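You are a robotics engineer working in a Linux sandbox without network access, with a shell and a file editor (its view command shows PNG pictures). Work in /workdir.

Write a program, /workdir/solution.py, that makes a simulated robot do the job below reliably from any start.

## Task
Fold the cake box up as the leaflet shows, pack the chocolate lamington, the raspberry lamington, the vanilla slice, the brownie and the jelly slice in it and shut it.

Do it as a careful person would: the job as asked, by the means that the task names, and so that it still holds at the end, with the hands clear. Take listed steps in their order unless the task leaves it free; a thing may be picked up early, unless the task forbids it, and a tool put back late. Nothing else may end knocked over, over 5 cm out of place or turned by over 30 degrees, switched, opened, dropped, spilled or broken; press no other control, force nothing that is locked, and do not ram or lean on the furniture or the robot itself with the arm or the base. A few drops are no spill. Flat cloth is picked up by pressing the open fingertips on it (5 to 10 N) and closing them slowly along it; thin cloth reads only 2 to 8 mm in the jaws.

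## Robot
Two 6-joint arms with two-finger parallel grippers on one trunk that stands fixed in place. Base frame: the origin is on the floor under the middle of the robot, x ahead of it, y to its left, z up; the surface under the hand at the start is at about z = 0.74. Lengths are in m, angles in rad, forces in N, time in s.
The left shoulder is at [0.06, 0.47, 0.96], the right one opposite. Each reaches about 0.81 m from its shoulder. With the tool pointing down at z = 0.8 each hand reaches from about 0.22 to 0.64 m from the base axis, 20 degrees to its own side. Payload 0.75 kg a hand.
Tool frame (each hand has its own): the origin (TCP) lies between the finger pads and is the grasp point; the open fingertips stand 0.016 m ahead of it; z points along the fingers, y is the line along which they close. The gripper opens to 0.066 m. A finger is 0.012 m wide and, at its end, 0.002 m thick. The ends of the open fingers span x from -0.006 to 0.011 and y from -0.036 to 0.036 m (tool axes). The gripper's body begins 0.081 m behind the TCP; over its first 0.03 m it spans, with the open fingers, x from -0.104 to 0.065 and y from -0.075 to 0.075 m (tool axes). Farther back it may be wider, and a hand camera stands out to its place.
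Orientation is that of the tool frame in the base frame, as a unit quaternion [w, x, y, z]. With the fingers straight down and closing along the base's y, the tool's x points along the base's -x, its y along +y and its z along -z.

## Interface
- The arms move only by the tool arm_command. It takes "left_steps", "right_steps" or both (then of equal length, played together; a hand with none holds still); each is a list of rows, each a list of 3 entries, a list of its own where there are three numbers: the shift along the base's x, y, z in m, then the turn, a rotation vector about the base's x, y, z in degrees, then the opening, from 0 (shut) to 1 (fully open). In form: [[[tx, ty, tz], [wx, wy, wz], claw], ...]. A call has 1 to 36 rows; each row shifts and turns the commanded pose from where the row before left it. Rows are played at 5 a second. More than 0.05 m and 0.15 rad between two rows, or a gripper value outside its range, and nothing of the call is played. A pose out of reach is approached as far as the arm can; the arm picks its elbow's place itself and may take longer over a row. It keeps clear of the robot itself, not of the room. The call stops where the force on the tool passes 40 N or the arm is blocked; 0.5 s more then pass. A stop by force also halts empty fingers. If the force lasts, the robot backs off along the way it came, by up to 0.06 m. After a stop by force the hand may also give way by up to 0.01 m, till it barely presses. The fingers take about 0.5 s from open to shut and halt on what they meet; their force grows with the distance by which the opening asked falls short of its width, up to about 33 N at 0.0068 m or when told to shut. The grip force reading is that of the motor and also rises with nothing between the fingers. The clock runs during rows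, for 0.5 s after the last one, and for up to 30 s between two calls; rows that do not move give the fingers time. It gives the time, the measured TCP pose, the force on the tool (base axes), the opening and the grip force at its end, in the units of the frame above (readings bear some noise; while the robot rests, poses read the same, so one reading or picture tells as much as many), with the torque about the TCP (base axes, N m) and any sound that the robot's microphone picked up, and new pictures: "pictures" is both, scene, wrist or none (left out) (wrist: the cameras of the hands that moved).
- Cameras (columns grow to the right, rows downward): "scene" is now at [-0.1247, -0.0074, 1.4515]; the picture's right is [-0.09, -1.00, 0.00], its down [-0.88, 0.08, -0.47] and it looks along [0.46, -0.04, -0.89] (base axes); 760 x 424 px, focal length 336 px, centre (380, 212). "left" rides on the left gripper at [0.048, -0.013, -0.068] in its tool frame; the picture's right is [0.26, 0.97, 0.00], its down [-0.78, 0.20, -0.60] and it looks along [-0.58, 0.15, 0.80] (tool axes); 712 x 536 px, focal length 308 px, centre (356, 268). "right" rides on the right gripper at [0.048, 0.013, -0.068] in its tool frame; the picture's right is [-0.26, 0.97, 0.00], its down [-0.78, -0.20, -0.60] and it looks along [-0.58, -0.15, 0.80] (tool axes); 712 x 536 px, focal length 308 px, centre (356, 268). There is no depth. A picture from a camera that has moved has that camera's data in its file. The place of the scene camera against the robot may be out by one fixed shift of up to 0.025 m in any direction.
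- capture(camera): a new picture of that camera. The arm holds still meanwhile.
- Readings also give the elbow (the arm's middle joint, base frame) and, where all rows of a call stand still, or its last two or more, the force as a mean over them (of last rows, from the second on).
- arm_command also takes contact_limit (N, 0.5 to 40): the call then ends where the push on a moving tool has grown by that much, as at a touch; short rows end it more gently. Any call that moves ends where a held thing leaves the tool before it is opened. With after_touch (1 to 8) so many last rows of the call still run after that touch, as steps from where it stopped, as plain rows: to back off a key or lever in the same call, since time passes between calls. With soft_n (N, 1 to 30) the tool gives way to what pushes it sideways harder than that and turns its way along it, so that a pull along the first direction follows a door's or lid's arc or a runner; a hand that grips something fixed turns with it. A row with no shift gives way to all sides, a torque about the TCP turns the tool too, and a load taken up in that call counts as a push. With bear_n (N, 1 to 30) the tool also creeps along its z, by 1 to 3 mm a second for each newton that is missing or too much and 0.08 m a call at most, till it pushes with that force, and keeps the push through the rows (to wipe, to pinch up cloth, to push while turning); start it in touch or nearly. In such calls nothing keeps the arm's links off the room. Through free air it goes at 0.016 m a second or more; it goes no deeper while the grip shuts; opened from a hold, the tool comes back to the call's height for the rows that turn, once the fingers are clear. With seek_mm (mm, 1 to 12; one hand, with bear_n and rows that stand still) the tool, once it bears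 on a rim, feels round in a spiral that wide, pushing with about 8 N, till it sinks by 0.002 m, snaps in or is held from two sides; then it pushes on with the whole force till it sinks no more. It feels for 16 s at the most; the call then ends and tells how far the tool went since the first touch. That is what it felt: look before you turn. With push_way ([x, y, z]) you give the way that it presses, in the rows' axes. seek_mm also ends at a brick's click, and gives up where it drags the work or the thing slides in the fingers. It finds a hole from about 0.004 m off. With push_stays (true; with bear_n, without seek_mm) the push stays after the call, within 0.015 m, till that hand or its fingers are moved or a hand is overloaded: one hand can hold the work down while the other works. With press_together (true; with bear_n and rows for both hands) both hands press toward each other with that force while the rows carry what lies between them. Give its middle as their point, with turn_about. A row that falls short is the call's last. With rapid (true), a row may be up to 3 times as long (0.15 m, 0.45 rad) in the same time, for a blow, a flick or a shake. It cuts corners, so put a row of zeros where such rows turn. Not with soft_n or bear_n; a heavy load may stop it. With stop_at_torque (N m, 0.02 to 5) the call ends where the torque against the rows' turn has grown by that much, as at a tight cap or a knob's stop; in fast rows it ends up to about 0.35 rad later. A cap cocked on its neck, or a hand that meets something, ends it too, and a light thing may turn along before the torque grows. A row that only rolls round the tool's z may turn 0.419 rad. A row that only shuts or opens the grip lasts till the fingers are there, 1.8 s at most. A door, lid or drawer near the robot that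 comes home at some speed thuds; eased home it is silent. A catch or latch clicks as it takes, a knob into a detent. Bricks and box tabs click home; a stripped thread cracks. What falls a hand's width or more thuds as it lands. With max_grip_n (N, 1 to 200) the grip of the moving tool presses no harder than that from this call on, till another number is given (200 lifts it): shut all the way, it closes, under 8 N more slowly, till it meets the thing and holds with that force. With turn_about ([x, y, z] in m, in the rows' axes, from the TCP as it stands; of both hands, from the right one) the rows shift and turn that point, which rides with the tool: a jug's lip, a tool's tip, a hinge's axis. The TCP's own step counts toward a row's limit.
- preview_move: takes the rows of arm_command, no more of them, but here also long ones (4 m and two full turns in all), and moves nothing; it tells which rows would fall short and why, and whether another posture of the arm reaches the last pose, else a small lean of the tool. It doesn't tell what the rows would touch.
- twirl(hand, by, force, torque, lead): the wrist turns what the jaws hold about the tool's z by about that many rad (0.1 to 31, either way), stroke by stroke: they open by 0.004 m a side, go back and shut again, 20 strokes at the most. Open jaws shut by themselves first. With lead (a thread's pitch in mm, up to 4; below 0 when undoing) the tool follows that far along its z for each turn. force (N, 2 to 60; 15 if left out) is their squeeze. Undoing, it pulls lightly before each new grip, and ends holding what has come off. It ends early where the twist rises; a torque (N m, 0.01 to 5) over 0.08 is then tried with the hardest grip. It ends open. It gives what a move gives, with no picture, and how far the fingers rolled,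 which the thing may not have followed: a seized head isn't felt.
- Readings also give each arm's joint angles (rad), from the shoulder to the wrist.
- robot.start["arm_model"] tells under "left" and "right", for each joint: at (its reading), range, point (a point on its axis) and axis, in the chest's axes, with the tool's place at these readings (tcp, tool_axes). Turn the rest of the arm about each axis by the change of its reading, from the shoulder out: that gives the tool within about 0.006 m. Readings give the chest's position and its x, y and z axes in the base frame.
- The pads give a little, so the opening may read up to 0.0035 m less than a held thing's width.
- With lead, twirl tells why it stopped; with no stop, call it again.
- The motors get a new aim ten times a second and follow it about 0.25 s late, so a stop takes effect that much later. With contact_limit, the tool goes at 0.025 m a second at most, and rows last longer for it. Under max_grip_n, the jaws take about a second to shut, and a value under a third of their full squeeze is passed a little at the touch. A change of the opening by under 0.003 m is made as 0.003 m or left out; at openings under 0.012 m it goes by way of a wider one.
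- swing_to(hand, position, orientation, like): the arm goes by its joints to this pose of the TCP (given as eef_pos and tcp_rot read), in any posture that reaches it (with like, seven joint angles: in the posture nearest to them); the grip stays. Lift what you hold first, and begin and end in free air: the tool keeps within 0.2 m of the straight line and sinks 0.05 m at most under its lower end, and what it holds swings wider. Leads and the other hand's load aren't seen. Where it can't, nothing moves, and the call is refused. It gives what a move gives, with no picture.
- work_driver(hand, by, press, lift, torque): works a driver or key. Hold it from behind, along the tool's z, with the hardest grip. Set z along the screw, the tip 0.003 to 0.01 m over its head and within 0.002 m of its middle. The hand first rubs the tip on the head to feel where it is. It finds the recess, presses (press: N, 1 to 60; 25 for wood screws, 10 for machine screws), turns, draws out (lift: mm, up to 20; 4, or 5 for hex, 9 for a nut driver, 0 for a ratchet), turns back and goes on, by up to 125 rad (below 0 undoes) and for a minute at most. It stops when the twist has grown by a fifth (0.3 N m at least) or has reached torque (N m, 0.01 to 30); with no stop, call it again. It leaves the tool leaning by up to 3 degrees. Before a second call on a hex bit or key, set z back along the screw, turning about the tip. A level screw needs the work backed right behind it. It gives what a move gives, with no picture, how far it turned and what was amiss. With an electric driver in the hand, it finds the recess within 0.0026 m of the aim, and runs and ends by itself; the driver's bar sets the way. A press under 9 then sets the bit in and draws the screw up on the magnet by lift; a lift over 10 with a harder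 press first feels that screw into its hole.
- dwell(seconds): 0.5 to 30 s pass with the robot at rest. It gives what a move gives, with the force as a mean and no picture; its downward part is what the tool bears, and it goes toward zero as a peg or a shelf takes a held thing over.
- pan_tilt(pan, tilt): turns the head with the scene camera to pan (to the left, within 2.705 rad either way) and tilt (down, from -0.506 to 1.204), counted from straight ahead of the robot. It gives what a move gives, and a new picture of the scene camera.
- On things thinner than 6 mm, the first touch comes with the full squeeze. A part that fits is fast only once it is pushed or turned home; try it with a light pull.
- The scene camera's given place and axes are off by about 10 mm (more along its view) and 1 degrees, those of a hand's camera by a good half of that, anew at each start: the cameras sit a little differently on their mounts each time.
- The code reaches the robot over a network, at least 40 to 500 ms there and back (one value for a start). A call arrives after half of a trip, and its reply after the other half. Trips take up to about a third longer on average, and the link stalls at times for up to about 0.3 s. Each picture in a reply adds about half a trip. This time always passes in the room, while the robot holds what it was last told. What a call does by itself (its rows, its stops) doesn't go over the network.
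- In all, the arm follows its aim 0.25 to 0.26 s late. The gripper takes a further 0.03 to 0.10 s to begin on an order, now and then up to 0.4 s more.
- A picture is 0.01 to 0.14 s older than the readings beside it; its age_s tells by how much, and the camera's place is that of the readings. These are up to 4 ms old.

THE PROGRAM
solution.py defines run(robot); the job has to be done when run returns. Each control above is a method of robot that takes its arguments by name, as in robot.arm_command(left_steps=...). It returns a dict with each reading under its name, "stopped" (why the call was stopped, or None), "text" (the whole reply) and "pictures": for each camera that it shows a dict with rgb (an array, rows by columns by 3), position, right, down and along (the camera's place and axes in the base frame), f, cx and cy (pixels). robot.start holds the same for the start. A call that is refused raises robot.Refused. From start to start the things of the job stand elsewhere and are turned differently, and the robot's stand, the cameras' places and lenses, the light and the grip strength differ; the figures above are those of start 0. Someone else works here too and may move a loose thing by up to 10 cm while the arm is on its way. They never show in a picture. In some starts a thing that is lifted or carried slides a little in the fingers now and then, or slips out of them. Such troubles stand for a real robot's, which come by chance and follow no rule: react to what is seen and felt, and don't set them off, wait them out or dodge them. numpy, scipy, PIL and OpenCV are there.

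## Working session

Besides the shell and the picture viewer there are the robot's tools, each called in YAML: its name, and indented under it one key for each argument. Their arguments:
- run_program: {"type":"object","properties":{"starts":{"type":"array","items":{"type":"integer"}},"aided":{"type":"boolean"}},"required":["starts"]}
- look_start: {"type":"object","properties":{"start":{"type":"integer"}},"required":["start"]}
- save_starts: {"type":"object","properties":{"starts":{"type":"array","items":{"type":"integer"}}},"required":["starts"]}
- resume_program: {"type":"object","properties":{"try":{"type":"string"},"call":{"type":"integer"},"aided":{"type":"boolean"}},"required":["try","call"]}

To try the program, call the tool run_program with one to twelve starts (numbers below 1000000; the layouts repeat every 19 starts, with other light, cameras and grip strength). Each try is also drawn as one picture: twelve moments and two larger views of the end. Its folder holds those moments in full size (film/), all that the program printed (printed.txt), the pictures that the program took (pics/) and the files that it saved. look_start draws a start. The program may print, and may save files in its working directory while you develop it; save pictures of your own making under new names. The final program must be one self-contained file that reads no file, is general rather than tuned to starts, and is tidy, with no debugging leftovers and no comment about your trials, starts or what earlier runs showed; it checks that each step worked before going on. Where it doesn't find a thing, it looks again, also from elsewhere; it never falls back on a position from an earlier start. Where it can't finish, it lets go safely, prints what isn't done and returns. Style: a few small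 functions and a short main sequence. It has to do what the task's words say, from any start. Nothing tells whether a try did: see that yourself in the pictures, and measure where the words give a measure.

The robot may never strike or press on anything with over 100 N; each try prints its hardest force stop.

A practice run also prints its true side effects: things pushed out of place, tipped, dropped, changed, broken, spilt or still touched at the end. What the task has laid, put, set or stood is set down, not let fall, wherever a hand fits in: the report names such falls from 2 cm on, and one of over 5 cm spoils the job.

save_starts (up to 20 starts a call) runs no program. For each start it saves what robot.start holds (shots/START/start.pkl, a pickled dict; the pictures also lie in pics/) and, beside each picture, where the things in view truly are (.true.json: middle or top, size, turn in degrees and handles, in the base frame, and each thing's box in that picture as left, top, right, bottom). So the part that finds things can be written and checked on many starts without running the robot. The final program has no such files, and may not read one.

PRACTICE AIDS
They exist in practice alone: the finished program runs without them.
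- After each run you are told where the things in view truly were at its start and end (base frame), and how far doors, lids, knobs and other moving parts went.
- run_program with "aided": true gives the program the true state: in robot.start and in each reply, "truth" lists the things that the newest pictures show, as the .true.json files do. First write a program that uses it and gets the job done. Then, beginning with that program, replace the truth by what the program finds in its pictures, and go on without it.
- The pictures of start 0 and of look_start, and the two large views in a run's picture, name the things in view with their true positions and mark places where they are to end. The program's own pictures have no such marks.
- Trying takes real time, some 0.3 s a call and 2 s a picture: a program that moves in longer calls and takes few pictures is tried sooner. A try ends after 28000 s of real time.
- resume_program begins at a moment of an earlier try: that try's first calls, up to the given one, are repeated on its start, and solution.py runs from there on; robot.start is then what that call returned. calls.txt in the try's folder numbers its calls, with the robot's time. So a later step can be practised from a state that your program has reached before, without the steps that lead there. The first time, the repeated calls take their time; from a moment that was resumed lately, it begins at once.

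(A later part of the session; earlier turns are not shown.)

```bash
cd /workdir; cat c3_rig.py
```

```text
# ---------------------------------------------------------------- the arms

ROBOT_FRONT = 175
# Balls that cover the gripper with its cameras: x, y, z from the point between the fingertips, and radius.
HAND = np.array([(0, 0, -30, 30), (0, 50, -70, 22), (0, -50, -70, 22), (0, 55, -98, 25), (0, -55, -98, 25), (0, 0, -98, 25),
                 (38, 0, -87, 25), (-85, 0, -119, 30), (0, 0, -140, 42), (0, 0, -190, 42)])


def hand_balls(poses):
    return np.array([carry(T, HAND[:, :3]) for T in poses])


class Arm:
    """Kinematics of one arm. Its poses are those of the point between the fingertips."""
    JOINTS = [0, 1, 3, 4, 5, 6]
    STIFFNESS = np.array([43, 265, 227, 10.4, 37, 10.4])    # N m for each rad

    def __init__(self, start, hand):
        model, chest = start['arm_model'][hand], 1000 * (np.array(start['chest position']) - TABLE_Z * Z)
        self.at, self.range = (np.degrees(model[key])[self.JOINTS] for key in ('at', 'range'))
        self.points = 1000 * np.array(model['point'])[self.JOINTS] + chest
        self.axes = np.array(model['axis'])[self.JOINTS]
        self.axes /= norm(self.axes, axis=1)[:, None]
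        tool = Rotation.from_matrix(np.transpose(model['tool_axes'])).as_matrix()
        self.home = pose(tool, 1000 * np.array(model['tcp']) + chest) @ TIPS
        self.shoulder = self.points[1]
        self.range[2, 0] = 22       # a straighter elbow adds no reach

    def forward(self, q):
        """The pose at these joint angles, and how it shifts and turns with each degree of each joint."""
        T, axes, points = np.eye(4), [], []
        for axis, point, angle in zip(self.axes, self.points, q - self.at):
            axes.append(T[:3, :3] @ axis)
            points.append(carry(T, point))
            T = T @ turn(axis, angle, point)
        T = T @ self.home
        return T, np.c_[np.radians(np.cross(axes, T[:3, 3] - np.array(points))), axes].T

    def inverse(self, goal, q):
        """Joint angles near q for this pose; where it is out of reach, for one close to it."""
        weight = np.array([1, 1, 1, 1.5, 1.5, 1.5])
        for _ in range(40):
            T, J = self.forward(q)
            J, e = J * weight[:, None], gap(T, goal) * weight
            step = np.linalg.solve(J.T @ J + (.002 + 1e-3 * e @ e) * np.eye(6), J.T @ e)
            q = q + step / max(1, abs(step).max() / 20)
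            if abs(step).max() < .005:
                break
        return q

    def strain(self, q, push):
        """How far past q the joints must aim for the fingertips to push with this force."""
        return np.degrees(np.degrees(self.forward(q)[1][:3]).T @ push / 1000 / self.STIFFNESS)

    def drawn_in(self, T):
        """This pose, drawn toward the shoulder if the arm would be nearly stretched there."""
        d = carry(T, (-4, 0, -216)) - self.shoulder
        return shift(*d[:2] * min(0, np.sqrt(590 ** 2 - d[2] ** 2) / norm(d[:2]) - 1)) @ T

    def posture(self, goal):
        """The elbow-up joint angles for a pose, with the wrist rolled as little as may be."""
        way = heading(goal[:3, 3] - self.shoulder)
        roll = (heading(-goal[:3, 0] + goal[:3, 2] * goal[2, 0] / (goal[2, 2] - 1)) - way + 180) % 360 - 180
        return self.inverse(goal, np.array([way * self.axes[0, 2], -10, 100, 0, 75, -roll * self.axes[0, 2]]))


# ---------------------------------------------------------------- what is known, and how it is kept up to date

# Places in the state: each arm's joint offsets and what is left of its error where it now is,
# the error of the scene camera, the box's pose (x, y, z, roll, pitch, yaw) and its crease angles.
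OFFSET = {'left': slice(0, 6), 'right': slice(6, 12)}
LOCAL = {'left': slice(12, 18), 'right': slice(18, 24), 'scene': slice(24, 30)}
BOX, ANGLES, STATE = slice(30, 36), slice(36, 50), 50
FINENESS = 1 / np.array([.1, .1, .1, .08, .08, .08])
LOCAL_SPREAD = np.array([2, 2, 2.5, .5, .5, .5])


class Rig:
    """The robot together with a Kalman filter over its own errors and the state of the box."""

    def __init__(self, robot):
        self.robot, self.now, self.solved = robot, dict(robot.start), {}
        self.arms = {hand: Arm(robot.start, hand) for hand in OFFSET}
        self.x = np.zeros(STATE)
        self.P = np.diag(np.r_[[2.5] * 12, LOCAL_SPREAD, LOCAL_SPREAD, [15] * 3, [1.2] * 3, [.05] * 20] ** 2)
        self.aim = {hand: self.reading(hand) for hand in OFFSET}        # where the motors were told to go
        self.trim = {hand: np.zeros(6) for hand in OFFSET}              # what the aim needs on top to get there
        self.going = {hand: np.zeros(6) for hand in OFFSET}             # which way each joint last moved
        self.jaws = {hand: 66. for hand in OFFSET}
        self.mount, self.views, self.places = {}, [], {}                # hand cameras, scene pictures, cakes and board
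        self.lean = None                                                # of the right hand as it shuts the lid
        self.firm = ()                                                  # creases that the tabs hold

    # readings

    def joints(self, hand):
        """The joint angles, steadied by the finer reading of the tool's pose."""
        key = (*self.now[hand + '_eef_pos'], *self.now[hand + '_tcp_rot'])
        if key not in self.solved:
            rough = np.degrees(self.now[hand + '_joint angles'])[Arm.JOINTS]
            T, J = self.arms[hand].forward(rough)
            J, e = J * FINENESS[:, None], gap(T, self.reading(hand)) * FINENESS
            self.solved[key] = rough + np.linalg.solve(J.T @ J + 150 * np.eye(6), J.T @ e)
        return self.solved[key]

    def reading(self, hand):
        R = Rotation.from_quat(np.roll(self.now[hand + '_tcp_rot'], -1)).as_matrix()
        return pose(R, 1000 * (np.array(self.now[hand + '_eef_pos']) - TABLE_Z * Z)) @ TIPS

    def tool(self, hand, x=None):
        x = self.x if x is None else x
        return nudge(self.arms[hand].forward(self.joints(hand) + x[OFFSET[hand]])[0], x[LOCAL[hand]])

    def width(self, hand):
        return 1000 * self.now[hand + '_width']

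    def squeeze(self, hand):
        return self.now[hand + '_grasp_force']

    def force(self, hand):
        return np.array(self.now[hand + '_force'])

    def give(self, hand):
        """About how many mm the arm yields to each newton that it presses down with."""
        return norm((self.tool(hand)[:3, 3] - self.arms[hand].shoulder)[:2]) ** 2 / 4e5

    # the box

    def box(self, x=None):
        p = (self.x if x is None else x)[BOX]
        return shift(*p[:3]) @ turn(Z, p[5]) @ turn(Y, p[4]) @ turn(X, p[3])

    def frames(self, x=None):
        return panel_frames(self.box(x), (self.x if x is None else x)[ANGLES])

    def bent(self, angles):
        """The panels' frames if these creases stood at other angles."""
        return panel_frames(self.box(), [angles.get(name, self.angle(name)) for name in CREASES])

    def hinge(self, name):
        return self.frames()[PANELS[name][0]] @ flat_hinge(name)

    def angle(self, name):
        return self.x[ANGLES][CREASES.index(name)]

    def outline(self):
        """Points along all edges of the box."""
        return np.concatenate([carry(T, EDGE_POINT[EDGE_PANEL == i][::8]) for i, T in enumerate(self.frames().values())])

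    @property
    def ceiling(self):
        """The height at which a hand clears the box."""
        return max(110., self.outline()[:, 2].max() + 42)

    def forget(self, i, value, spread):
        self.P[i, :] = self.P[:, i] = 0
        self.x[i], self.P[i, i] = value, spread ** 2

    def expect(self, name, angle, spread):
        self.forget(ANGLES.start + CREASES.index(name), angle, spread)

    def disturbed(self, mm=8., degrees=3., moved=np.eye(4)):
        """The box has been handled: moved on the table as given, and by about so much more."""
        T = moved @ self.box()
        self.x[BOX][[0, 1, 5]] = T[0, 3], T[1, 3], heading(T[:3, 0])
        self.P[BOX, BOX] += np.diag([mm, mm, 0, 0, 0, degrees]) ** 2

    # looking

    def capture(self, camera):
        reply = self.robot.capture(camera=camera)
        self.now.update(reply)
        picture = Picture(reply['pictures'][camera])
        picture.name = camera
        if camera != 'scene' and camera not in self.mount:
            self.mount[camera] = camera_mount(picture, inv(self.reading(camera)) @ picture.given, self.width(camera))
        return picture

    def camera(self, picture, x=None):
        x = self.x if x is None else x
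        if picture.name == 'scene':
            return nudge(picture.given, x[LOCAL['scene']])
        return self.tool(picture.name, x) @ self.mount[picture.name]

    def sensitivity(self, picture, x, panels, P, n):
        """How many pixels each model point moves along n for a unit of each state."""
        camera, frames, name = self.camera(picture, x), self.frames(x), picture.name
        d = (P - camera[:3, 3]) @ camera[:3, :3]
        G = picture.f / d[:, 2:] * np.c_[n, -(n * d[:, :2]).sum(1) / d[:, 2]] @ camera[:3, :3].T

        def rigid(centre):
            return np.c_[G, np.radians(np.cross(P - centre, G))]

        J = np.zeros((len(P), STATE))
        J[:, LOCAL[name]] = -rigid((camera if name == 'scene' else self.tool(name, x))[:3, 3])
        if name != 'scene':
            J[:, OFFSET[name]] = J[:, LOCAL[name]] @ self.arms[name].forward(self.joints(name))[1]
        J[:, BOX] = rigid(x[BOX][:3])
        J[:, BOX][:, 3:] = J[:, BOX][:, 3:] @ turn(Z, x[BOX][5])[:3, :3]
        for i, crease in enumerate(CREASES):
            H = frames[crease] @ flat_hinge(crease)
            J[:, ANGLES.start + i] = -rigid(H[:3, 3])[:, 3:] @ H[:3, 1] * MOVES_WITH[panels, i]
        return J

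    def fit(self, picture):
        """Fits the model's edges to those in a picture."""
        x, prior = self.x, inv(self.P)
        for reach in (40, 25, 25, 15, 10, 6, 4, 4):
            panels, P, uv, n, inner = picture.edge_points(self.camera(picture, x), self.frames(x))
            offset, seen = picture.find_edges(uv, n, reach)
            offset[inner], seen[inner] = picture.find_seams(uv[inner], n[inner], reach)
            seen[inner] &= reach <= (15 if picture.near else 6)
            J, offset = self.sensitivity(picture, x, panels[seen], P[seen], n[seen]), offset[seen]
            step, spread = np.zeros(STATE), max(1, reach / 6)
            for _ in range(6):
                weight = .15 / (spread ** 2 + (offset - J @ step) ** 2)
                information = prior + J.T @ (J * weight[:, None])
                step = np.linalg.solve(information, J.T @ (weight * offset) - prior @ (x - self.x))
            x = x + step
        self.x, self.P = x, inv(information)

    def agreement(self, picture):
        """Share of the picture's card and table near the model's outline that is as the model has it."""
        mask, band = picture.silhouette(self.camera(picture), self.frames()), np.ones((25, 25) if picture.near else (11, 11))
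        near = cv2.dilate(mask, band) > 0
        wrong = np.maximum(0, picture.card * (1 - 2. * mask))[near].sum()
        return 1 - wrong / (abs(picture.card[near & (cv2.erode(mask, band) == 0)]).sum() + 1)

    def support(self, picture):
        """How many of the model's edge points the picture bears out, less those that it belies."""
        _, _, uv, n, inner = picture.edge_points(self.camera(picture), self.frames())
        inside, outside = (sample(picture.card, uv + k * n * (1 + picture.near)) for k in (-1.5, 1.5))
        return np.where(inner, np.clip(4 * sample(picture.busy, uv) - 1.2, -1, 1), np.minimum(inside, -outside)).sum()

    def search(self, picture):
        """Finds the box anew in a scene picture, by trying its outline all over the table."""
        camera, (x, y, yaw), found = self.camera(picture), self.x[BOX][[0, 1, 5]], []
        uv = picture.project(camera, np.mgrid[-650:651:5, -650:651:5, 0:1][..., 0].transpose(1, 2, 0) + (x, y, 0))[0]
        card = sample(np.pad(picture.card[1:-1, 1:-1], 1), uv).astype(np.float32)
        for turned in yaw + np.arange(-48, 49, 6):
            mask = picture.silhouette(camera, panel_frames(shift(x, y) @ turn(Z, turned), self.x[ANGLES]))
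            shape = sample(mask, uv[45:-45, 45:-45], 0).astype(np.float32)
            match = cv2.matchTemplate(card, 2 * shape - cv2.dilate(shape, np.ones((11, 11))), cv2.TM_CCORR)
            i, j = np.unravel_index(match.argmax(), match.shape)
            found.append((match[i, j], x + 5 * (i - 45), y + 5 * (j - 45), turned))
        for i, value, spread in zip((0, 1, 5), max(found)[1:], (25, 25, 5)):
            self.forget(BOX.start + i, value, spread)
        self.fit(picture)

    def look(self, camera):
        """Takes a picture and brings the model up to date with it."""
        picture, before = self.capture(camera), (self.x.copy(), self.P.copy())
        self.disturbed(1, .3)
        self.fit(picture)
        if camera == 'scene' and self.agreement(picture) < .88:
            self.x, self.P = before
            self.search(picture)
        self.note(picture)
        if self.agreement(picture) < .7:
            self.x, self.P = before
            raise Astray
        return picture

    def judge(self, *outcomes, hand='left'):
        """Finds out by looking which of these sets of crease angles has come about. The first is the likeliest."""
        pictures, results = [self.capture('scene'), self.capture(hand)], []
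        self.disturbed()
        self.P[ANGLES, ANGLES] += np.diag([0 if name in self.firm else 16 if self.angle(name) > 20 else 1 for name in CREASES])
        x, P = self.x, self.P
        for outcome in outcomes:
            self.x, self.P = x.copy(), P.copy()
            for name, angle in outcome.items():
                self.expect(name, angle, 6)
            for picture in pictures:
                self.fit(picture)
            results.append((sum(map(self.support, pictures)) + 4 * (not results), self.x, self.P))
        _, self.x, self.P = max(results, key=lambda result: result[0])
        say('judge', *[f"{r[0]:.0f}:{','.join(f'{r[1][ANGLES][CREASES.index(c)]:.0f}' for c in o)}" for r, o in zip(results, outcomes)])
        self.note(*pictures)
        if min(map(self.agreement, pictures)) < .7:
            raise Astray

    # moving

    def motors(self, hand, goal, q):
        """The angles near q that the motors must read for the fingertips to be at goal."""
        offset = self.x[OFFSET[hand]]
        return self.arms[hand].inverse(nudge(goal, -self.x[LOCAL[hand]]), q + offset) - offset

    def lead(self, hand, angles):
        """Poses to aim at for these joint angles: each joint trails its aim by its friction."""
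        arm, last, poses = self.arms[hand], self.joints(hand), []
        for q in angles:
            reach = norm((arm.forward(q)[0][:3, 3] - arm.shoulder)[:2])
            self.going[hand], last = np.clip(self.going[hand] + (q - last) / .15, -1, 1), q
            poses.append(arm.forward(q + self.going[hand] * [.1, .33 + reach / 1200, .3, .1, .1, .1])[0])
        return poses

    def rows(self, hand, way, mm, degrees):
        """Rows for arm_command that lead through (pose as read, opening) waypoints."""
        rows = []
        for T, jaws in way:
            T = nudge(T, self.trim[hand])
            d = gap(self.aim[hand], T)
            n = int(max(norm(d[:3]) / mm, norm(d[3:]) / degrees) - .01) + 1
            for i in range(n):
                step = gap(*(nudge(self.aim[hand], d * j / n) @ inv(TIPS) for j in (i, i + 1)))
                opening = self.jaws[hand] + (jaws - self.jaws[hand]) * (i + 1) / n
                rows.append([list(step[:3] / 1000), list(step[3:]), float(np.clip(opening / 66, 0, 1))])
            self.aim[hand], self.jaws[hand] = T, jaws
        return rows

    def play(self, ways, mm=10., degrees=4., **options):
        """Moves one or both hands through waypoints as read. Tells whether they got through unhindered."""
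        rows = {hand: self.rows(hand, way, mm, degrees) for hand, way in ways.items()}
        count, before = max(map(len, rows.values())), {hand: self.joints(hand) for hand in ways}
        for hand in rows:
            rows[hand] += [[[0, 0, 0], [0, 0, 0], rows[hand][-1][2]]] * (count - len(rows[hand]))
        for i in range(0, count, 36):
            self.now.update(self.robot.arm_command(**{h + '_steps': r[i:i + 36] for h, r in rows.items()}, **options))
            hindered = bool(self.now['stopped']) or 'out of reach' in self.now['text']
            if hindered:
                break
        for hand in ways:
            if hindered:
                self.aim[hand], self.trim[hand] = self.reading(hand), np.zeros(6)
            kept, i = np.exp(-norm(self.joints(hand) - before[hand]) / 60), LOCAL[hand]
            self.x[i] *= kept
            self.P[i, :] *= kept
            self.P[:, i] *= kept
            self.P[i, i] += np.diag((1.02 - kept ** 2) * LOCAL_SPREAD ** 2)
        return not hindered

    def solve(self, hand, poses):
        angles = [self.joints(hand)]
        for goal in poses:
            angles.append(self.motors(hand, goal, angles[-1]))
        return angles[1:]

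    def margin(self, hand, poses, floor=-30.):
        """By how much the joints keep inside their ranges and the hand off the robot; below 0 if out of reach."""
        arm = self.arms[hand]
        x, _, z = (hand_balls(poses) - HAND[:, 3:]).T
        q, least = None, (x - ROBOT_FRONT + np.clip(z - 190, 0, 30)).min()
        for goal in poses:
            if least < floor:
                break
            q = self.motors(hand, goal, arm.posture(goal) if q is None else q)
            missed = norm(gap(arm.forward(q + self.x[OFFSET[hand]])[0], nudge(goal, -self.x[LOCAL[hand]])))
            least = min(least, *(q - arm.range[:, 0]), *(arm.range[:, 1] - q), q[4] - 15, 180 if missed < 1 else -missed)
        return least

    def as_read(self, hand, way):
        poses, jaws, pushes = zip(*[(*waypoint, 0 * Z)[:3] for waypoint in way])
        angles = [q + self.arms[hand].strain(q, push) for q, push in zip(self.solve(hand, poses), pushes)]
        return list(zip(self.lead(hand, angles), jaws))

    def move(self, hand, *way, **options):
        """Moves a hand through waypoints: (pose, opening), or (pose, opening, force to push with).

        Where a push proves too hard, it goes on from there with a lighter one.
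        """
        for _ in range(3):
            if self.play({hand: self.as_read(hand, way)}, **options):
                return True
            if all(len(waypoint) < 3 for waypoint in way):
                break
            reached = np.argmin([norm(gap(self.tool(hand), T)) + abs(jaws - self.width(hand)) for T, jaws, *_ in way])
            way = [(T, jaws, *[.65 * f for f in push]) for T, jaws, *push in way[reached:]]
        return False

    def wait(self, seconds):
        self.now.update(self.robot.dwell(seconds=max(.5, seconds)))

    def grip(self, hand, jaws, newtons=200):
        self.jaws[hand] = jaws
        self.play({hand: [(nudge(self.aim[hand], -self.trim[hand]), jaws)]}, max_grip_n=newtons)

    def settle(self, hand, goal, jaws, tolerance=1., tries=3):
        """Goes to a pose in free air and corrects what the soft joints fall short of it."""
        if not self.move(hand, (goal, jaws), mm=15):
            return False
        for _ in range(tries):
            error = gap(self.tool(hand), goal)
            say(error, end='', level=2)
            if norm(error[:3]) < tolerance and norm(error[3:]) < tolerance:
                break
            self.trim[hand] = np.clip(self.trim[hand] + error, -15, 15)
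            self.move(hand, (goal, jaws))
        say(gap(self.tool(hand), goal), level=2)
        return norm(gap(self.tool(hand), goal)[:3]) < 5

    def press(self, hand, goal, jaws, newtons):
        """Presses the fingertips down at this pose till the motors bear about this force. Gives the push that does it."""
        asked = newtons - 22
        for _ in range(6):
            self.move(hand, (goal, jaws, -asked * Z), mm=5)
            missing = newtons - self.force(hand)[2]
            if missing < 2.5:
                break
            asked += min(.8 * missing, 12)
        return asked

    def travel(self, hand, goal, jaws=66., height=None):
        """Goes to a pose by way of a safe height, turning the joints evenly."""
        arm = self.arms[hand]
        for _ in range(3):
            up, over = (arm.drawn_in(shift(z=max(0, (height or self.ceiling) - T[2, 3])) @ T) for T in (self.tool(hand), goal))
            q0, q1 = self.motors(hand, up, self.joints(hand)), self.motors(hand, over, arm.posture(over))
            a, b = (arm.forward(q)[0][:3, 3] for q in (q0, q1))
            angles = [q0]
            for u in np.linspace(0, 1, int(abs(q1 - q0).max() // 7) + 2)[1:]:
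                q = q0 + u * (q1 - q0)
                angles.append(arm.inverse(arm.drawn_in(pose(arm.forward(q)[0][:3, :3], a + u * (b - a))), q))
            poses = self.lead(hand, angles + [self.motors(hand, goal, q1)])
            self.trim[hand] *= [.5, .5, 1, .5, .5, .5]
            way = [(T, jaws if i else self.jaws[hand]) for i, T in enumerate(poses)]
            if self.play({hand: way}, 35, 8, **({'max_grip_n': 200} if jaws else {})) or norm(gap(self.tool(hand), goal)) < 25:
                return
        raise Failed(f'the way of the {hand} hand is blocked')

    def park(self, hand):
        rest = shift(340, 600 if hand == 'left' else -450, 260) @ DOWN
        if norm(gap(self.tool(hand), rest)) > 50:
            self.travel(hand, rest, height=max(self.ceiling, 200))
```

```bash
cd /workdir; cat c3_room.py
```

```text
# ---------------------------------------------------------------- making room for a step

class Room:
    """The table's near edge and a height map of what stands on it, from the scene pictures."""
    CELLS = np.mgrid[100:900:5, -500:950:5, 0:1][..., 0].transpose(1, 2, 0)

    def __init__(self, rig):
        table, card, x = False, False, self.CELLS[..., 0]
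        for picture in rig.views:
            uv = picture.project(rig.camera(picture), self.CELLS)[0]
            red, warm, light = (sample(picture.colour[..., i], uv) for i in range(3))
            table = table | (light > -.55) & (red < .07)
            card = card | (light > -.7) & (red >= .07) & (red < .5) & (warm > .01) & (x < 680)
        self.edge = min(320, np.percentile(x[opened(table, 7).argmax(0), 0][60:240], 30))
        free = opened(~opened(~(table | card), 2), 5)
        parts = cv2.connectedComponents(free.astype(np.uint8), connectivity=4)[1]
        free = parts == np.bincount(parts[parts > 0]).argmax()
        board = (abs(carry(inv(rig.places['board']), self.CELLS)[..., :2]) - (75, 135)).max(2)
        tall = opened(~free & (x > 320) & (board > 35), 7)
        depth = np.cumsum(tall, 0) * tall - cv2.distanceTransform((~tall).astype(np.uint8), cv2.DIST_L2, 5)
        self.height = np.maximum(8.5 * depth, 40 - 2 * np.maximum(board, 0))

    def clearance(self, points):
        """About how far these points are from the things on the table."""
        return (points[..., 2] - sample(self.height, (points[..., 1::-1] - self.CELLS[0, 0, 1::-1]) / 5)) / 2

    def margin(self, poses):
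        """By how much a hand at these poses clears those things, and keeps over the table where it works low."""
        low = [T[0, 3] - self.edge for T in poses if T[2, 3] < 50]
        return min([(self.clearance(hand_balls(poses)) - HAND[:, 3]).min() + 8, *low])


PLANAR = np.array([1, 1, 0, 0, 0, 1])        # the part of a motion that stays on the table
MASS_CENTRE = (0, 77, 0)


def approach(rig, goal, height=None):
    """Brings the open left hand to a pose near the box, and makes sure that the box is still there."""
    before = rig.box()
    rig.travel('left', goal, 66, height)
    rig.disturbed(6, 1.5)
    rig.look('scene')
    rig.look('left')
    if norm(gap(before, rig.box()) * [1, 1, 1, 0, 0, 3]) > 25:
        raise Astray


def inspect(rig):
    """Looks at the whole box from above."""
    rig.travel('left', shift(*carry(rig.box(), (-30, 0, rig.ceiling + 60))) @ turn(Y, 15) @ DOWN)
    rig.look('left')


def take(rig, grip, jaws=30.):
    """Comes down on an upright wall, at a pose given against the box, and grips it."""
    approach(rig, shift(z=60) @ rig.box() @ grip)
    goal = rig.box() @ grip
    rig.settle('left', shift(z=34) @ goal, jaws, 1.5)
    rig.move('left', (goal, jaws))
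    rig.grip('left', 0)


def drag(rig, goal):
    """Slides the flat blank to a pose on the table under two fingertips, which go abreast so that both bear on it."""
    way = (heading(gap(rig.box(), goal)) + 90) % 180 - 90
    grasp = turn(Z, np.clip(way, -60, 60) - heading(rig.box()[:3, 0])) @ shift(z=3) @ DOWN
    approach(rig, shift(z=60) @ rig.box() @ grasp)
    rig.settle('left', shift(z=6) @ rig.box() @ grasp, 66, 2)
    here, d = rig.box() @ grasp, gap(rig.box(), goal) * PLANAR
    push = rig.press('left', here, 66, 19) * -Z
    before, extra = rig.tool('left'), np.zeros(6)
    say(rig.st('left'), end='')
    for shares in (np.linspace(.1, 1, 10), [1], [1]):
        rig.move('left', *[(nudge(here, u * d + extra), 66, push) for u in shares])
        extra += np.clip(d - gap(before, rig.tool('left')) * PLANAR, -25, 25)
        say(rig.st('left'), end='')
    rig.disturbed(8, 3, nudge(before, gap(before, rig.tool('left')) * PLANAR) @ inv(before))
    rig.move('left', (rig.tool('left'), 66, push / 2), (rig.tool('left'), 66), (shift(z=70) @ rig.tool('left'), 66))


def path_to(rig, goal):
    return [nudge(rig.box(), u * gap(rig.box(), goal)) for u in np.linspace(0, 1, 5)]


def side_grips(rig, goal):
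    """The ways in which the left hand can take the box to this pose by an upright side, with their margins."""
    sides = [PANELS[side][1][0] for side in ('right side', 'left side') if rig.angle(side) > 60]
    grips = [shift(x, 0, 32) @ turn(X, lean) @ turn(Z, yaw) @ DOWN for x in sides for yaw in (90, -90) for lean in (0, -20)]
    ways = [[T @ grip for T in path_to(rig, goal)] for grip in grips]
    return [(rig.margin('left', way[::2], 0) - way[0][2, 2] * 30 - 30, way) for way in ways]


def shove(rig, goal):
    """Takes the box by a side and sets it down at this pose."""
    way = max(side_grips(rig, goal), key=lambda grip: min(15, grip[0]))[1]
    take(rig, inv(rig.box()) @ way[0])
    before = rig.tool('left')
    rig.move('left', *[(shift(z=3) @ T, 0) for T in way], (way[-1], 0), mm=15)
    say('shove', rig.st('left'), end='')
    rig.disturbed(5, 2, rig.tool('left') @ inv(before))
    rig.grip('left', 30)
    rig.move('left', (shift(z=50) @ rig.tool('left'), 30), (shift(z=90) @ rig.tool('left'), 66), mm=20)


def is_flat(rig):
    return max(rig.angle('right side'), rig.angle('left side')) < 60


def best_place(rig, tasks, cost):
    """The cheapest place for the box at which each task (hand, {style: poses}) can be done in one of its styles."""
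    room, here, outline, flat = Room(rig), rig.box(), rig.outline(), is_flat(rig)
    places = [shift(x, y) @ turn(Z, yaw) for x in range(280, 481, 15) for y in range(0, 441, 30) for yaw in range(-24, 33, 8)]
    best, chosen = -np.inf, None
    for place in [here] + sorted(places, key=cost):
        if 10 - cost(place) <= best:
            break
        M, floor = place @ inv(here), max(best + cost(place), (best + cost(place)) / 10)
        least = min(10, room.clearance(carry(M, outline)).min() + 5, carry(place, MASS_CENTRE)[0] - room.edge - 75)
        styles = []
        for hand, ways in tasks:
            if least > floor:
                margins = {style: min(least, room.margin(M @ way)) for style, way in ways.items()}
                margins = {style: min(m, rig.margin(hand, M @ ways[style], floor)) for style, m in margins.items() if m > floor}
                styles.append(max(margins, key=margins.get, default=None))
                least = margins.get(styles[-1], -np.inf)
        if least > floor and place is not here:
            passing = [room.clearance(carry(T @ inv(here), outline)).min() for T in path_to(rig, place)]
            least = min(least, min(passing) - min(0, passing[0]) + 10, 10 if flat else max(m for m, _ in side_grips(rig, place)) + 5)
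        if least > floor:
            best, chosen = min(least, 10 * least) - cost(place), (place, styles, least)
    return chosen


def near(x, y, yaw=0.):
    """A cost for places of the box that favours one at which the left arm has a good posture."""
    return lambda place: norm([place[0, 3] - x, (place[1, 3] - y) / 2, 2 * (heading(place[:3, 0]) - yaw)]) / 8


def arrange(rig, cost, *tasks):
    """Moves the box, if need be, to where the tasks can be done. Gives the style for each."""
    here = rig.box()

    def effort(place):
        d = gap(here, place)
        return cost(place) + (5 + norm(d * [1, 1, 0, 0, 0, 2]) / 80 if d.any() else 0)

    place, styles, least = best_place(rig, [(hand, {k: np.array(v) for k, v in ways.items()}) for hand, ways in tasks], effort)
    say('arrange', here[:2, 3], '->', place[:2, 3], f'{heading(place[:3, 0]):.0f}', styles, f'{least:.0f}')
    for _ in range(3):
        if norm(gap(rig.box(), place)[:2]) < 14 and abs(gap(rig.box(), place)[5]) < 5:
            break
        (drag if is_flat(rig) else shove)(rig, place)
        rig.look('scene')
        rig.look('left')
        say('arranged', gap(place, rig.box()))
    return styles
```

```bash
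cd /workdir; cat c4_fold.py c5_front.py c6_lid.py
```

```text
# ---------------------------------------------------------------- folding with one hand

class Jaws:
    """Poses of a hand that closes across a crease, in that crease's frame (x out along the flat panel, z up)."""

    def __init__(self, rig, frame, hand='left', camera_side=(-1, 1, 0)):
        self.rig, self.frame, self.hand = rig, frame, hand
        self.flip, self.skew = np.sign(self.F[:3, 1] @ camera_side), 0.

    @property
    def F(self):
        return self.frame()

    def at(self, x, z, lean=0., jaws=66., finger=0, y=0.):
        """Waypoint with the outer (1) or inner (-1) fingertip, or their middle (0), at x, y, z; the hand leans outward."""
        T = self.F @ shift(x, y, z) @ turn(Y, lean) @ shift(-finger * jaws / 2, 0, 4.5 * abs(sin(self.skew)))
        return T @ turn(X, self.skew) @ turn(Z, -90 * self.flip) @ DOWN, jaws

    def tip(self, finger):
        return carry(inv(self.F) @ self.rig.tool(self.hand), finger * self.flip * self.rig.width(self.hand) / 2 * Y)

    def lean(self):
        z = (inv(self.F) @ self.rig.tool(self.hand))[:3, 2]
        return np.degrees(np.arctan2(-z[0], -z[2]))

    def torque(self):
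        return self.F[:3, 1] @ self.rig.now[self.hand + '_wrist_torque']

    def swept(self, x, z, lean, about, degrees):
        """The hand's poses, from where it is, as it shifts and leans about a point."""
        F, here = self.F, self.rig.tool(self.hand)
        about = self.tip(0) if about is None else np.asarray(about, float)
        return [F @ shift(x * u, 0, z * u) @ turn(Y, lean * u, about) @ inv(F) @ here
                for u in np.linspace(0, 1, int(abs(lean) / degrees - .01) + 2)]

    def step(self, x=0., z=0., lean=0., about=None, degrees=6., **options):
        """Shifts and leans the hand's aim, so that a push that it exerts is kept."""
        rig, hand = self.rig, self.hand
        way = [rig.arms[hand].forward(q)[0] for q in rig.solve(hand, self.swept(x, z, lean, about, degrees))]
        aim = nudge(rig.aim[hand], -rig.trim[hand])
        return rig.play({hand: [(nudge(aim, gap(way[0], T)), rig.jaws[hand]) for T in way[1:]]}, degrees=8, **options)

    def go(self, x=0., z=0., lean=0., about=None, degrees=6., **options):
        """Shifts and leans the hand from where it is."""
        jaws = self.rig.jaws[self.hand]
        return self.rig.move(self.hand, *[(T, jaws) for T in self.swept(x, z, lean, about, degrees)[1:]], degrees=8, **options)

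    def leave(self, mm=70.):
        """Draws the hand back along its fingers."""
        return self.go(mm * sin(self.lean()), mm * cos(self.lean()), mm=15)


def inward(rig, hand):
    """Which way along a crease the middle of the box lies."""
    return np.sign(carry(inv(hand.F), rig.box()[:3, 3])[1])


def pinch_ear(rig, ear):
    """Raises a flat ear a little: one fingertip holds the side down, the other lifts the ear's end by friction."""
    hand = Jaws(rig, lambda: rig.hinge(ear))
    y = 4 * inward(rig, hand)
    approach(rig, hand.at(64, 50, 5.5, finger=1, y=y)[0])
    rig.settle('left', *hand.at(62, 9, 5.5, finger=1, y=y))
    rig.look('left')
    rig.settle('left', *hand.at(60.5, 3.5, 5.5, finger=1, y=y))
    rig.press('left', *hand.at(60.5, 0, 5.5, finger=1, y=y), 26)
    least = hand.torque()
    say('pinch', rig.st('left', hand.F, hand.flip), f'L{hand.lean():.1f} T{least:.2f}', end='')
    for n in range(12):
        hand.step(lean=-(1.5 if n == 0 else .5))
        least = min(least, hand.torque())
        if hand.torque() > least + .45:
            break
    say(' n', n, rig.st('left', hand.F, hand.flip), f'L{hand.lean():.1f} T{hand.torque():.2f}')
    rig.grip('left', 0, 8)
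    say(rig.st('left', hand.F, hand.flip), end='')
    hand.step(lean=-34, about=hand.tip(-1), degrees=6)
    say(rig.st('left', hand.F, hand.flip), end='')
    rig.grip('left', 66)
    hand.go(z=50, lean=30)
    rig.judge(*[{ear: angle} for angle in (12, 0, 24)])


def raise_side(rig, side, ear, tilt=54):
    """Takes the raised ear edge to edge and bends the side up by it."""
    hand = Jaws(rig, lambda: rig.hinge(side))
    e = rig.angle(ear)
    y = (93 + 35 * cos(e)) * np.sign((inv(hand.F) @ rig.hinge(ear))[1, 3])
    z = max(3, 35 * sin(e) - 4)
    approach(rig, hand.at(27, z + 40, y=y)[0], 50)
    rig.settle('left', *hand.at(27, z + 16, y=y))
    rig.settle('left', *hand.at(27, z, y=y))
    say('edge', rig.st('left', hand.F), end='')
    rig.grip('left', 0, 25)
    say(rig.st('left', hand.F), end='')
    hand.go(z=4, lean=-tilt, about=(0, 0, 0))
    say(rig.st('left', hand.F), end='')
    rig.wait(5)
    hand.go(z=3, lean=.5 * tilt, about=(0, 0, 0))
    say(rig.st('left', hand.F), end='')
    rig.grip('left', 58)
    hand.leave(50)
    rig.judge(*[{side: angle, ear: e} for angle in (26, 12, 0, 40)])


def forked(hand, length, depth, angle, lean=None, jaws=0., out=0., back=0.):
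    """Waypoint at which a panel at this angle has its edge so deep on the outer finger, and the jaws shut on it."""
    lean = min(12, 87 - angle) if lean is None else lean
    up, across, normal = (np.array([sin(a), cos(a)]) for a in (lean, lean + 90, -angle))
    edge = length * np.array([cos(angle), sin(angle)]) - 1.5 * normal
    tip = edge + (back - depth) * up + (out - .095 * depth) * across
    width = (3 + (edge - tip) @ normal) / sin(angle + lean)
    return hand.at(*tip, lean, jaws or width, 1)[0], jaws


def fork(rig, hand, length, depth, start, end, hold):
    """Draws a panel whose edge lies on the outer finger into the jaws, bends it over and lets it come back."""
    rig.move('left', *[forked(hand, length, depth, a) for a in np.linspace(start, end, 18)], degrees=6, max_grip_n=200)
    say(rig.st('left', hand.F, hand.flip), end='')
    rig.wait(hold)
    rest = set_after(end - 4, hold)
    rig.move('left', *[forked(hand, length, depth, a, 87 - a) for a in np.linspace(end, rest, 10)[1:]], degrees=7)
    say(rig.st('left', hand.F, hand.flip), end='')
    return rest


def fold_side(rig, side, end=144, hold=30):
    """Catches the edge of a side that stands a little off the table, and folds it."""
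    hand = Jaws(rig, lambda: rig.hinge(side))
    approach(rig, forked(hand, 53, 0, rig.angle(side), 12, 66, 8, 28)[0], 50)
    start = rig.angle(side)
    depth = min(30, (53 * sin(start) - .5) / cos(12))
    jaws = min(66, depth / np.tan(np.radians(start + 12)) + 26)
    rig.settle('left', *forked(hand, 53, depth, start, 12, jaws, 6, depth + 8))
    rig.settle('left', *forked(hand, 53, depth, start, 12, jaws, 5, 2), tries=1)
    rig.settle('left', *forked(hand, 53, depth, start, 12, jaws), tries=1)
    say(f'fold d{depth:.0f}', rig.st('left', hand.F, hand.flip), end='')
    rig.move('left', forked(hand, 53, depth, start, 12, jaws - 20), forked(hand, 53, depth, start), mm=3)
    say(rig.st('left', hand.F, hand.flip), end='')
    fork(rig, hand, 53, depth, start, end, hold)
    rig.grip('left', 36)
    hand.leave(depth + 30)
    rig.judge(*[{side: angle} for angle in (82, 66, 48, start)])


def put_up_side(rig, side):
    """Takes a side on toward upright from wherever it stands."""
    hand, ways = Jaws(rig, lambda: rig.hinge(side)), {}
    for ear in (name for name in CREASES if PANELS[name][0] == side):
        across, y = Jaws(rig, lambda: rig.hinge(ear)), 127 * np.sign((inv(hand.F) @ rig.hinge(ear))[1, 3])
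        ways[ear] = [w[0] for w in (across.at(28, 0, 6), across.at(20, 18, -32), hand.at(27, 3, y=y), hand.at(16, 27, -54, y=y))]
    if max(map(rig.angle, ways)) > 7:
        ways = {ear: way for ear, way in ways.items() if rig.angle(ear) == max(map(rig.angle, ways))}
    forking = [forked(hand, 53, 24, angle)[0] for angle in (26, 75, 110, 144)]
    ear, _ = arrange(rig, near(345 if 'right' in side else 420, 320), ('left', ways), ('left', {0: forking}))
    for _ in range(2):
        if rig.angle(side) < 17 and rig.angle(ear) < 7:
            pinch_ear(rig, ear)
    if rig.angle(side) < 17:
        raise_side(rig, side, ear)
    if rig.angle(side) >= 17:
        fold_side(rig, side)


# ---------------------------------------------------------------- the front and the back

def fold_ear(rig, ear, end=138, hold=20):
    """Works the jaws like a compass: one fingertip pins the box down, the other sweeps the ear in."""
    sx, sy = np.sign(PANELS[ear][1])

    def at(angle, flip, push=0., off=0., up=0.):
        """The sweeping tip stands at this angle from the ear's flat place."""
        r, z = np.interp(angle, (0, 130, 150), (28, 31, 31)), np.interp(angle, (30, 80, 130), (8, 12, 27))
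        pin, tip = (carry(rig.box(), (sx * (91.5 + off - v), sy * (93 + u), z + up))
                    for u, v, z in ((12, 63, 3), (r * cos(angle), r * sin(angle), z)))
        y = flip * (tip - pin) / norm(tip - pin)
        x = np.cross(Z, y) / norm(y[:2])
        lean = turn(Y, -flip * sx * sy * np.interp(angle, (90, 130), (24, 8)))
        return pose(np.c_[x, y, np.cross(x, y)], (pin + tip) / 2 + Z) @ lean, min(66, norm(tip - pin)), -push * Z

    angles = np.linspace(-4, end, 14)
    flip, = arrange(rig, near(385, 350 - 20 * sy), ('left', {flip: [at(a, flip)[0] for a in angles[::4]] for flip in (1, -1)}))
    approach(rig, at(-4, flip, 0, 22, 80)[0])
    rig.settle('left', *at(-4, flip, 0, 22, 55)[:2], tolerance=2)
    rig.settle('left', *at(-4, flip, 0, 10, 10)[:2], tries=1)
    rig.move('left', at(-4, flip, 0, 0, 6), at(-4, flip), mm=4)
    newtons = rig.press('left', *at(-4, flip)[:2], 22)
    say('ear', rig.st('left'), end='')
    for i in range(0, 14, 5):
        rig.move('left', *[at(a, flip, newtons) for a in angles[i:i + 5]])
        say(rig.st('left'), end='')
    rig.wait(hold)
    rig.move('left', *[at(a, flip, newtons / 2) for a in np.linspace(end, 48, 7)], at(48, flip, up=75))
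    rig.judge(*[{ear: angle} for angle in (83, 70, 55, 38, 20, 0)])


def tip_over(rig, wall, end=87, hold=25, newtons=25):
    """Bends a flat wall up: holds the box by the top corner of a side and tips it over onto that wall."""
    sy = np.sign(PANELS[wall][1][1])
    corner = carry(inv(rig.hinge(wall)) @ rig.frames()['left side'], (-135.5, 85 * sy, 0))
    grasp = shift(*corner) @ turn(Y, -33) @ turn(Z, 180) @ DOWN

    def at(angle, push=0.):
        F = rig.hinge(wall)
        return F @ turn(Y, angle) @ grasp, 0, push * (.25 * sin(3 * min(angle, 60)) * F[:3, 0] - Z)

    arrange(rig, near(400 - 10 * sy, 350 - 20 * sy), ('left', {0: [at(a)[0] for a in np.linspace(0, end, 5)]}))
    take(rig, inv(rig.box()) @ at(0)[0])
    say('tip', rig.st('left'), end='')
    rig.move('left', at(7), at(14))
    say(rig.st('left'), end='')
    push = rig.press('left', at(14)[0], 0, newtons)
    say(f'push {push:.0f}', rig.st('left'), end='')
    way = [at(a, push * np.interp(a, (35, 70), (1, .5))) for a in np.linspace(14, end, 13)]
    for i in range(0, 12, 3):
        rig.move('left', *way[i:i + 4], degrees=6)
        say(rig.st('left'), end='')
    rig.wait(hold)
    rig.move('left', *[at(a, 4 * a / end) for a in np.linspace(end, 0, 13)[1:]], degrees=8)
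    say(rig.st('left'), end='')
    rig.grip('left', 30)
    rig.move('left', (rig.tool('left') @ shift(z=-60), 30), (rig.tool('left') @ shift(z=-80), 66))
    rig.judge(*[{wall: angle} for angle in ((50, 35, 18, 0) if sy < 0 else (26, 13, 0, 40))])


ROLL = ('front wall', 'wall top', 'inner wall')
LOCKED = {'front wall': 90, 'wall top': 79, 'inner wall': 101, 'right side': 89, 'left side': 90, 'right front ear': 90, 'left front ear': 90}


def on_roll(rig, angles, along, x=0.):
    """A point on the outside of the inner wall, so far from its crease, with the front's creases at these angles."""
    return carry(rig.bent(dict(zip(ROLL, angles)))['inner wall'], (x, -156.5 - along, -1.5))


def crease_top(rig, low=44, end=-37, hold=20):
    """Takes the front wall's rim between the fingertips, with the inner wall deep in the jaws, and bends the wall top over."""
    hand = Jaws(rig, lambda: rig.hinge('front wall'), camera_side=(-1, 0, 0))

    def at(wall, lean, back=-2., push=0., jaws=0.):
        x, z = 53 * cos(wall) + back * sin(lean), 1.5 + 53 * sin(wall) + back * cos(lean)
        return *hand.at(x, z, lean, jaws), -push * Z

    start = rig.angle('front wall')
    arrange(rig, near(385, 370), ('left', {0: [at(start, 90 - start)[0], at(low, end)[0], hand.at(-72, 66, 8, finger=-1)[0]]}))
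    approach(rig, at(start, 90 - start, 85)[0])
    start = rig.angle('front wall')
    rig.settle('left', *at(start, 90 - start, 66, jaws=30)[:2])
    rig.settle('left', *at(start, 90 - start, jaws=30)[:2])
    rig.grip('left', 0, 14)
    say('top', rig.st('left'), end='')
    for way in np.linspace((start, 90 - start, -2, 2), (low, end, 4, 5), 15).reshape(3, 5, 4):
        rig.move('left', *[at(*a) for a in way], degrees=7)
        say(rig.st('left'), end='')
    rig.wait(hold)
    rig.move('left', *[at(*a) for a in np.linspace((low, end, 4), (start, -10, 4), 7)[1:]], degrees=7)
    say(rig.st('left'), end='')
    rig.grip('left', 40)
    hand.leave(80)
    rig.judge(*[dict(zip(ROLL, (start + 2, angle, 1))) for angle in (37, 20, 0, 52)])


def lock_front(rig, slide=30, along=39):
    """Rolls the inner wall over the ears and down, with the other finger behind the front wall, and squeezes it home.

    The inner finger's back takes the wall's edge along. It overshoots, so that the box slides and the front wall stands up.
    """
    hand = Jaws(rig, lambda: rig.hinge('front wall'), camera_side=(-1, 0, 0))
    rest, ahead = np.array([rig.angle(name) for name in ROLL]), rig.box()[:3, 1]
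    x, _, z = carry(inv(hand.F), on_roll(rig, rest, 49))
    first, level = np.array([x + 13, z - 6, -22]), np.array([-3 - along - slide, 66, 8])

    def rolling(slope):
        x, z = -7 - along * cos(slope) - 1.5 * sin(slope), 54.5 - along * sin(slope) + 1.5 * cos(slope)
        lean = 14 * cos(slope)
        jaws = min(66, (1.5 + 12 * cos(slope) ** 2 - x) / cos(lean))
        return *hand.at(x - slide - 3, z, lean, jaws, -1), 8 * (-Z * np.clip(1.6 - slope / 45, 0, 1) + (.3 - slope / 110) * ahead)

    rig.travel('left', *hand.at(*first + [12, 30, 0], finger=-1))
    rig.settle('left', *hand.at(*first + [4, 0, 0], finger=-1))
    say('lock', rig.st('left'), end='')
    for u in np.linspace(0, 1, 7)[1:]:
        rig.move('left', (*hand.at(*first + np.array([u, min(1, 1.15 * u), u]) * (level - first), finger=-1), 2 * ahead - 3 * Z), mm=6)
        say(rig.st('left'), end='')
    for slope in (6, -12, 12, -6, 15, 30, 45, 60, 75, 90):
        rig.move('left', rolling(slope), mm=5)
        say(rig.st('left'), end='')
    for _ in range(5):
        rig.grip('left', 0)
        say(rig.st('left'), end='')
        if rig.width('left') < 11:
            break
        rig.grip('left', rig.width('left') + 6)
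    clicked = False
    for lean in (-hand.lean() - 10, 14, -18):
        if not clicked:
            hand.step(z=-3 * rig.give('left'), lean=lean, degrees=3)
            clicked = 'click' in rig.now['text']
            say(rig.st('left'), end='')
    rig.move('left', hand.at(*hand.tip(0)[::2], 0, 0))
    rig.grip('left', 66)
    hand.leave(70)
    rig.disturbed(15, 3, shift(*ahead * 12))
    if clicked:
        rig.firm = tuple(LOCKED)
        for name, angle in LOCKED.items():
            rig.expect(name, angle, .7)
        rig.judge({})
    else:
        rig.judge(*[dict(zip(ROLL, angles)) for angles in ((55, 50, 60), (90, 79, 100), (70, 60, 80), (55, 45, 30), rest)])


def square(rig, side):
    """Pinches a side that has sagged outward upright again."""
    x = 93 * np.sign(PANELS[side][1][0])
    take(rig, max((shift(x, 0, 34) @ turn(Z, yaw) @ DOWN for yaw in (90, -90)), key=lambda T: rig.margin('left', [rig.box() @ T])), 44)
    rig.move('left', (rig.tool('left'), 30), (shift(z=60) @ rig.tool('left'), 30))
    rig.judge({side: 84})


# ---------------------------------------------------------------- the lid

def lifted(rig, degrees):
    """The motion that swings the lid up from the table about the back wall's foot."""
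    F = rig.hinge('back wall')
    return turn(F[:3, 1], -degrees, F[:3, 3])


def rolled(hand, length, angle, push=0., slack=0., pin=35):
    """Waypoint at which the inner fingertip pins the lid down and the outer finger holds a flap at this angle."""
    lean = np.interp(angle, (70, 120, 140, 160), (-8, -34, -34, -26))
    edge = np.array([pin + length * cos(angle) + 1.5 * sin(angle), length * sin(angle) - 1.5 * cos(angle) - 1.5])
    on_edge = edge @ [cos(lean) - .095 * sin(lean), -sin(lean) - .095 * cos(lean)]
    on_back = (1.5 + pin * sin(angle) + 1.5 * cos(angle)) / sin(angle + lean)
    return *hand.at(-pin, 1.5, lean, slack + (on_edge if angle + lean < 85 else on_back), -1), -push * Z


def fold_flap(rig, flap, end=160, hold=12, newtons=25):
    """Folds a wing or the flap of the raised lid.

    With the outer finger under its edge, the inner fingertip takes the lid down to the table, where it is folded.
    """
    flat = rig.box() @ shift(z=1.5) @ flat_hinge(flap)
    hand, start = Jaws(rig, lambda: flat), rig.angle('back wall') + rig.angle('lid')
    wing = 'wing' in flap
    length = 42 if wing else 44

    def hovering(slope, up=0., out=0.):
        tip = carry(lifted(rig, slope) @ flat, (length - 75 + out + .35 * slope * wing, 0, 1.5 + up))
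        x, y, z = carry(inv(flat), tip)
        return hand.at(x, z, 35 - slope * (not wing), 66, -1, y)

    def poses(style):
        hand.flip, hand.skew = style
        way = [hovering(start, 60, 30), hovering(start), hovering(landing), hand.at(21, 0, 20)]
        way += [forked(hand, length, 28, a) for a in range(45, 126, 20)] + [rolled(hand, length, a) for a in (70, 120, 160) * wing]
        return [waypoint[0] for waypoint in way]

    landing = np.degrees(38 / (PANELS[flap][1][1] - 96.5 - 31 * (not wing)))
    styles = {(flip, skew): poses((flip, skew)) for skew in (0, 20, -20) for flip in (1, -1)}
    (hand.flip, hand.skew), = arrange(rig, near(415, 320, -8) if 'left' in flap else near(385, 325, 4), ('left', styles))
    flat = rig.box() @ shift(z=1.5) @ flat_hinge(flap)
    approach(rig, hovering(start, 60, 30)[0])
    start = rig.angle('back wall') + rig.angle('lid')
    flat = rig.box() @ shift(z=1.5) @ flat_hinge(flap)
    rig.settle('left', *hovering(start, 12, 26))
    rig.settle('left', *hovering(start, 5, 2), tries=1)
    say('curl', rig.st('left'), end='')
    rig.move('left', *[hovering(slope) for slope in np.linspace(start, landing, 6)], degrees=6)
    say(rig.st('left'), end='')
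    for lean, jaws in ((35, 56), (30, 46), (22, 38), (12, 32)):
        rig.move('left', (*hand.at(length - 21, -1, lean, jaws, 1), -4 * Z), mm=4)
        say(rig.st('left'), end='')
    rest = fork(rig, hand, length, 28, 45, 126, 0)
    grasp = rig.tool('left')
    if wing:
        x, _, z = hand.tip(0)
        flat = flat @ shift(x - z * np.tan(np.radians(hand.lean())))
        rig.move('left', rolled(hand, length, rest, slack=5), mm=5)
        say(rig.st('left'), end='')
        push = rig.press('left', *rolled(hand, length, rest, slack=5)[:2], newtons)
        say(rig.st('left'), end='')
        way = [rolled(hand, length, a, push) for a in np.linspace(rest, end, 13)]
        ironing = [(*hand.at(-24, z, lean, jaws, 1), -push * Z) for z, lean, jaws in ((6, -14, 22), (3, 2, 36))]
        rig.move('left', *way)
        say(push, rig.st('left'), end='')
        rig.move('left', *ironing)
        say(rig.st('left'), end='')
        rig.wait(hold)
        rig.move('left', ironing[0], *way[:4:-2], rolled(hand, length, 85, slack=5), degrees=7)
        say(rig.st('left'), end='')
        grasp = hand.at(-3, 16, -10)[0]
        rig.move('left', (grasp, 24), (grasp, 0), max_grip_n=15)
    rig.move('left', *[(lifted(rig, slope) @ grasp, 0) for slope in np.linspace(0, start, 6)], degrees=7)
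    say(rig.st('left'), end='')
    rig.grip('left', 40)
    rig.move('left', (rig.tool('left') @ shift(z=-70), 40), mm=15)
    rig.judge(*[{flap: angle} for angle in ((96, 80, 64, 45, 22, 0) if wing else (66, 82, 45, 22, 0))])
```

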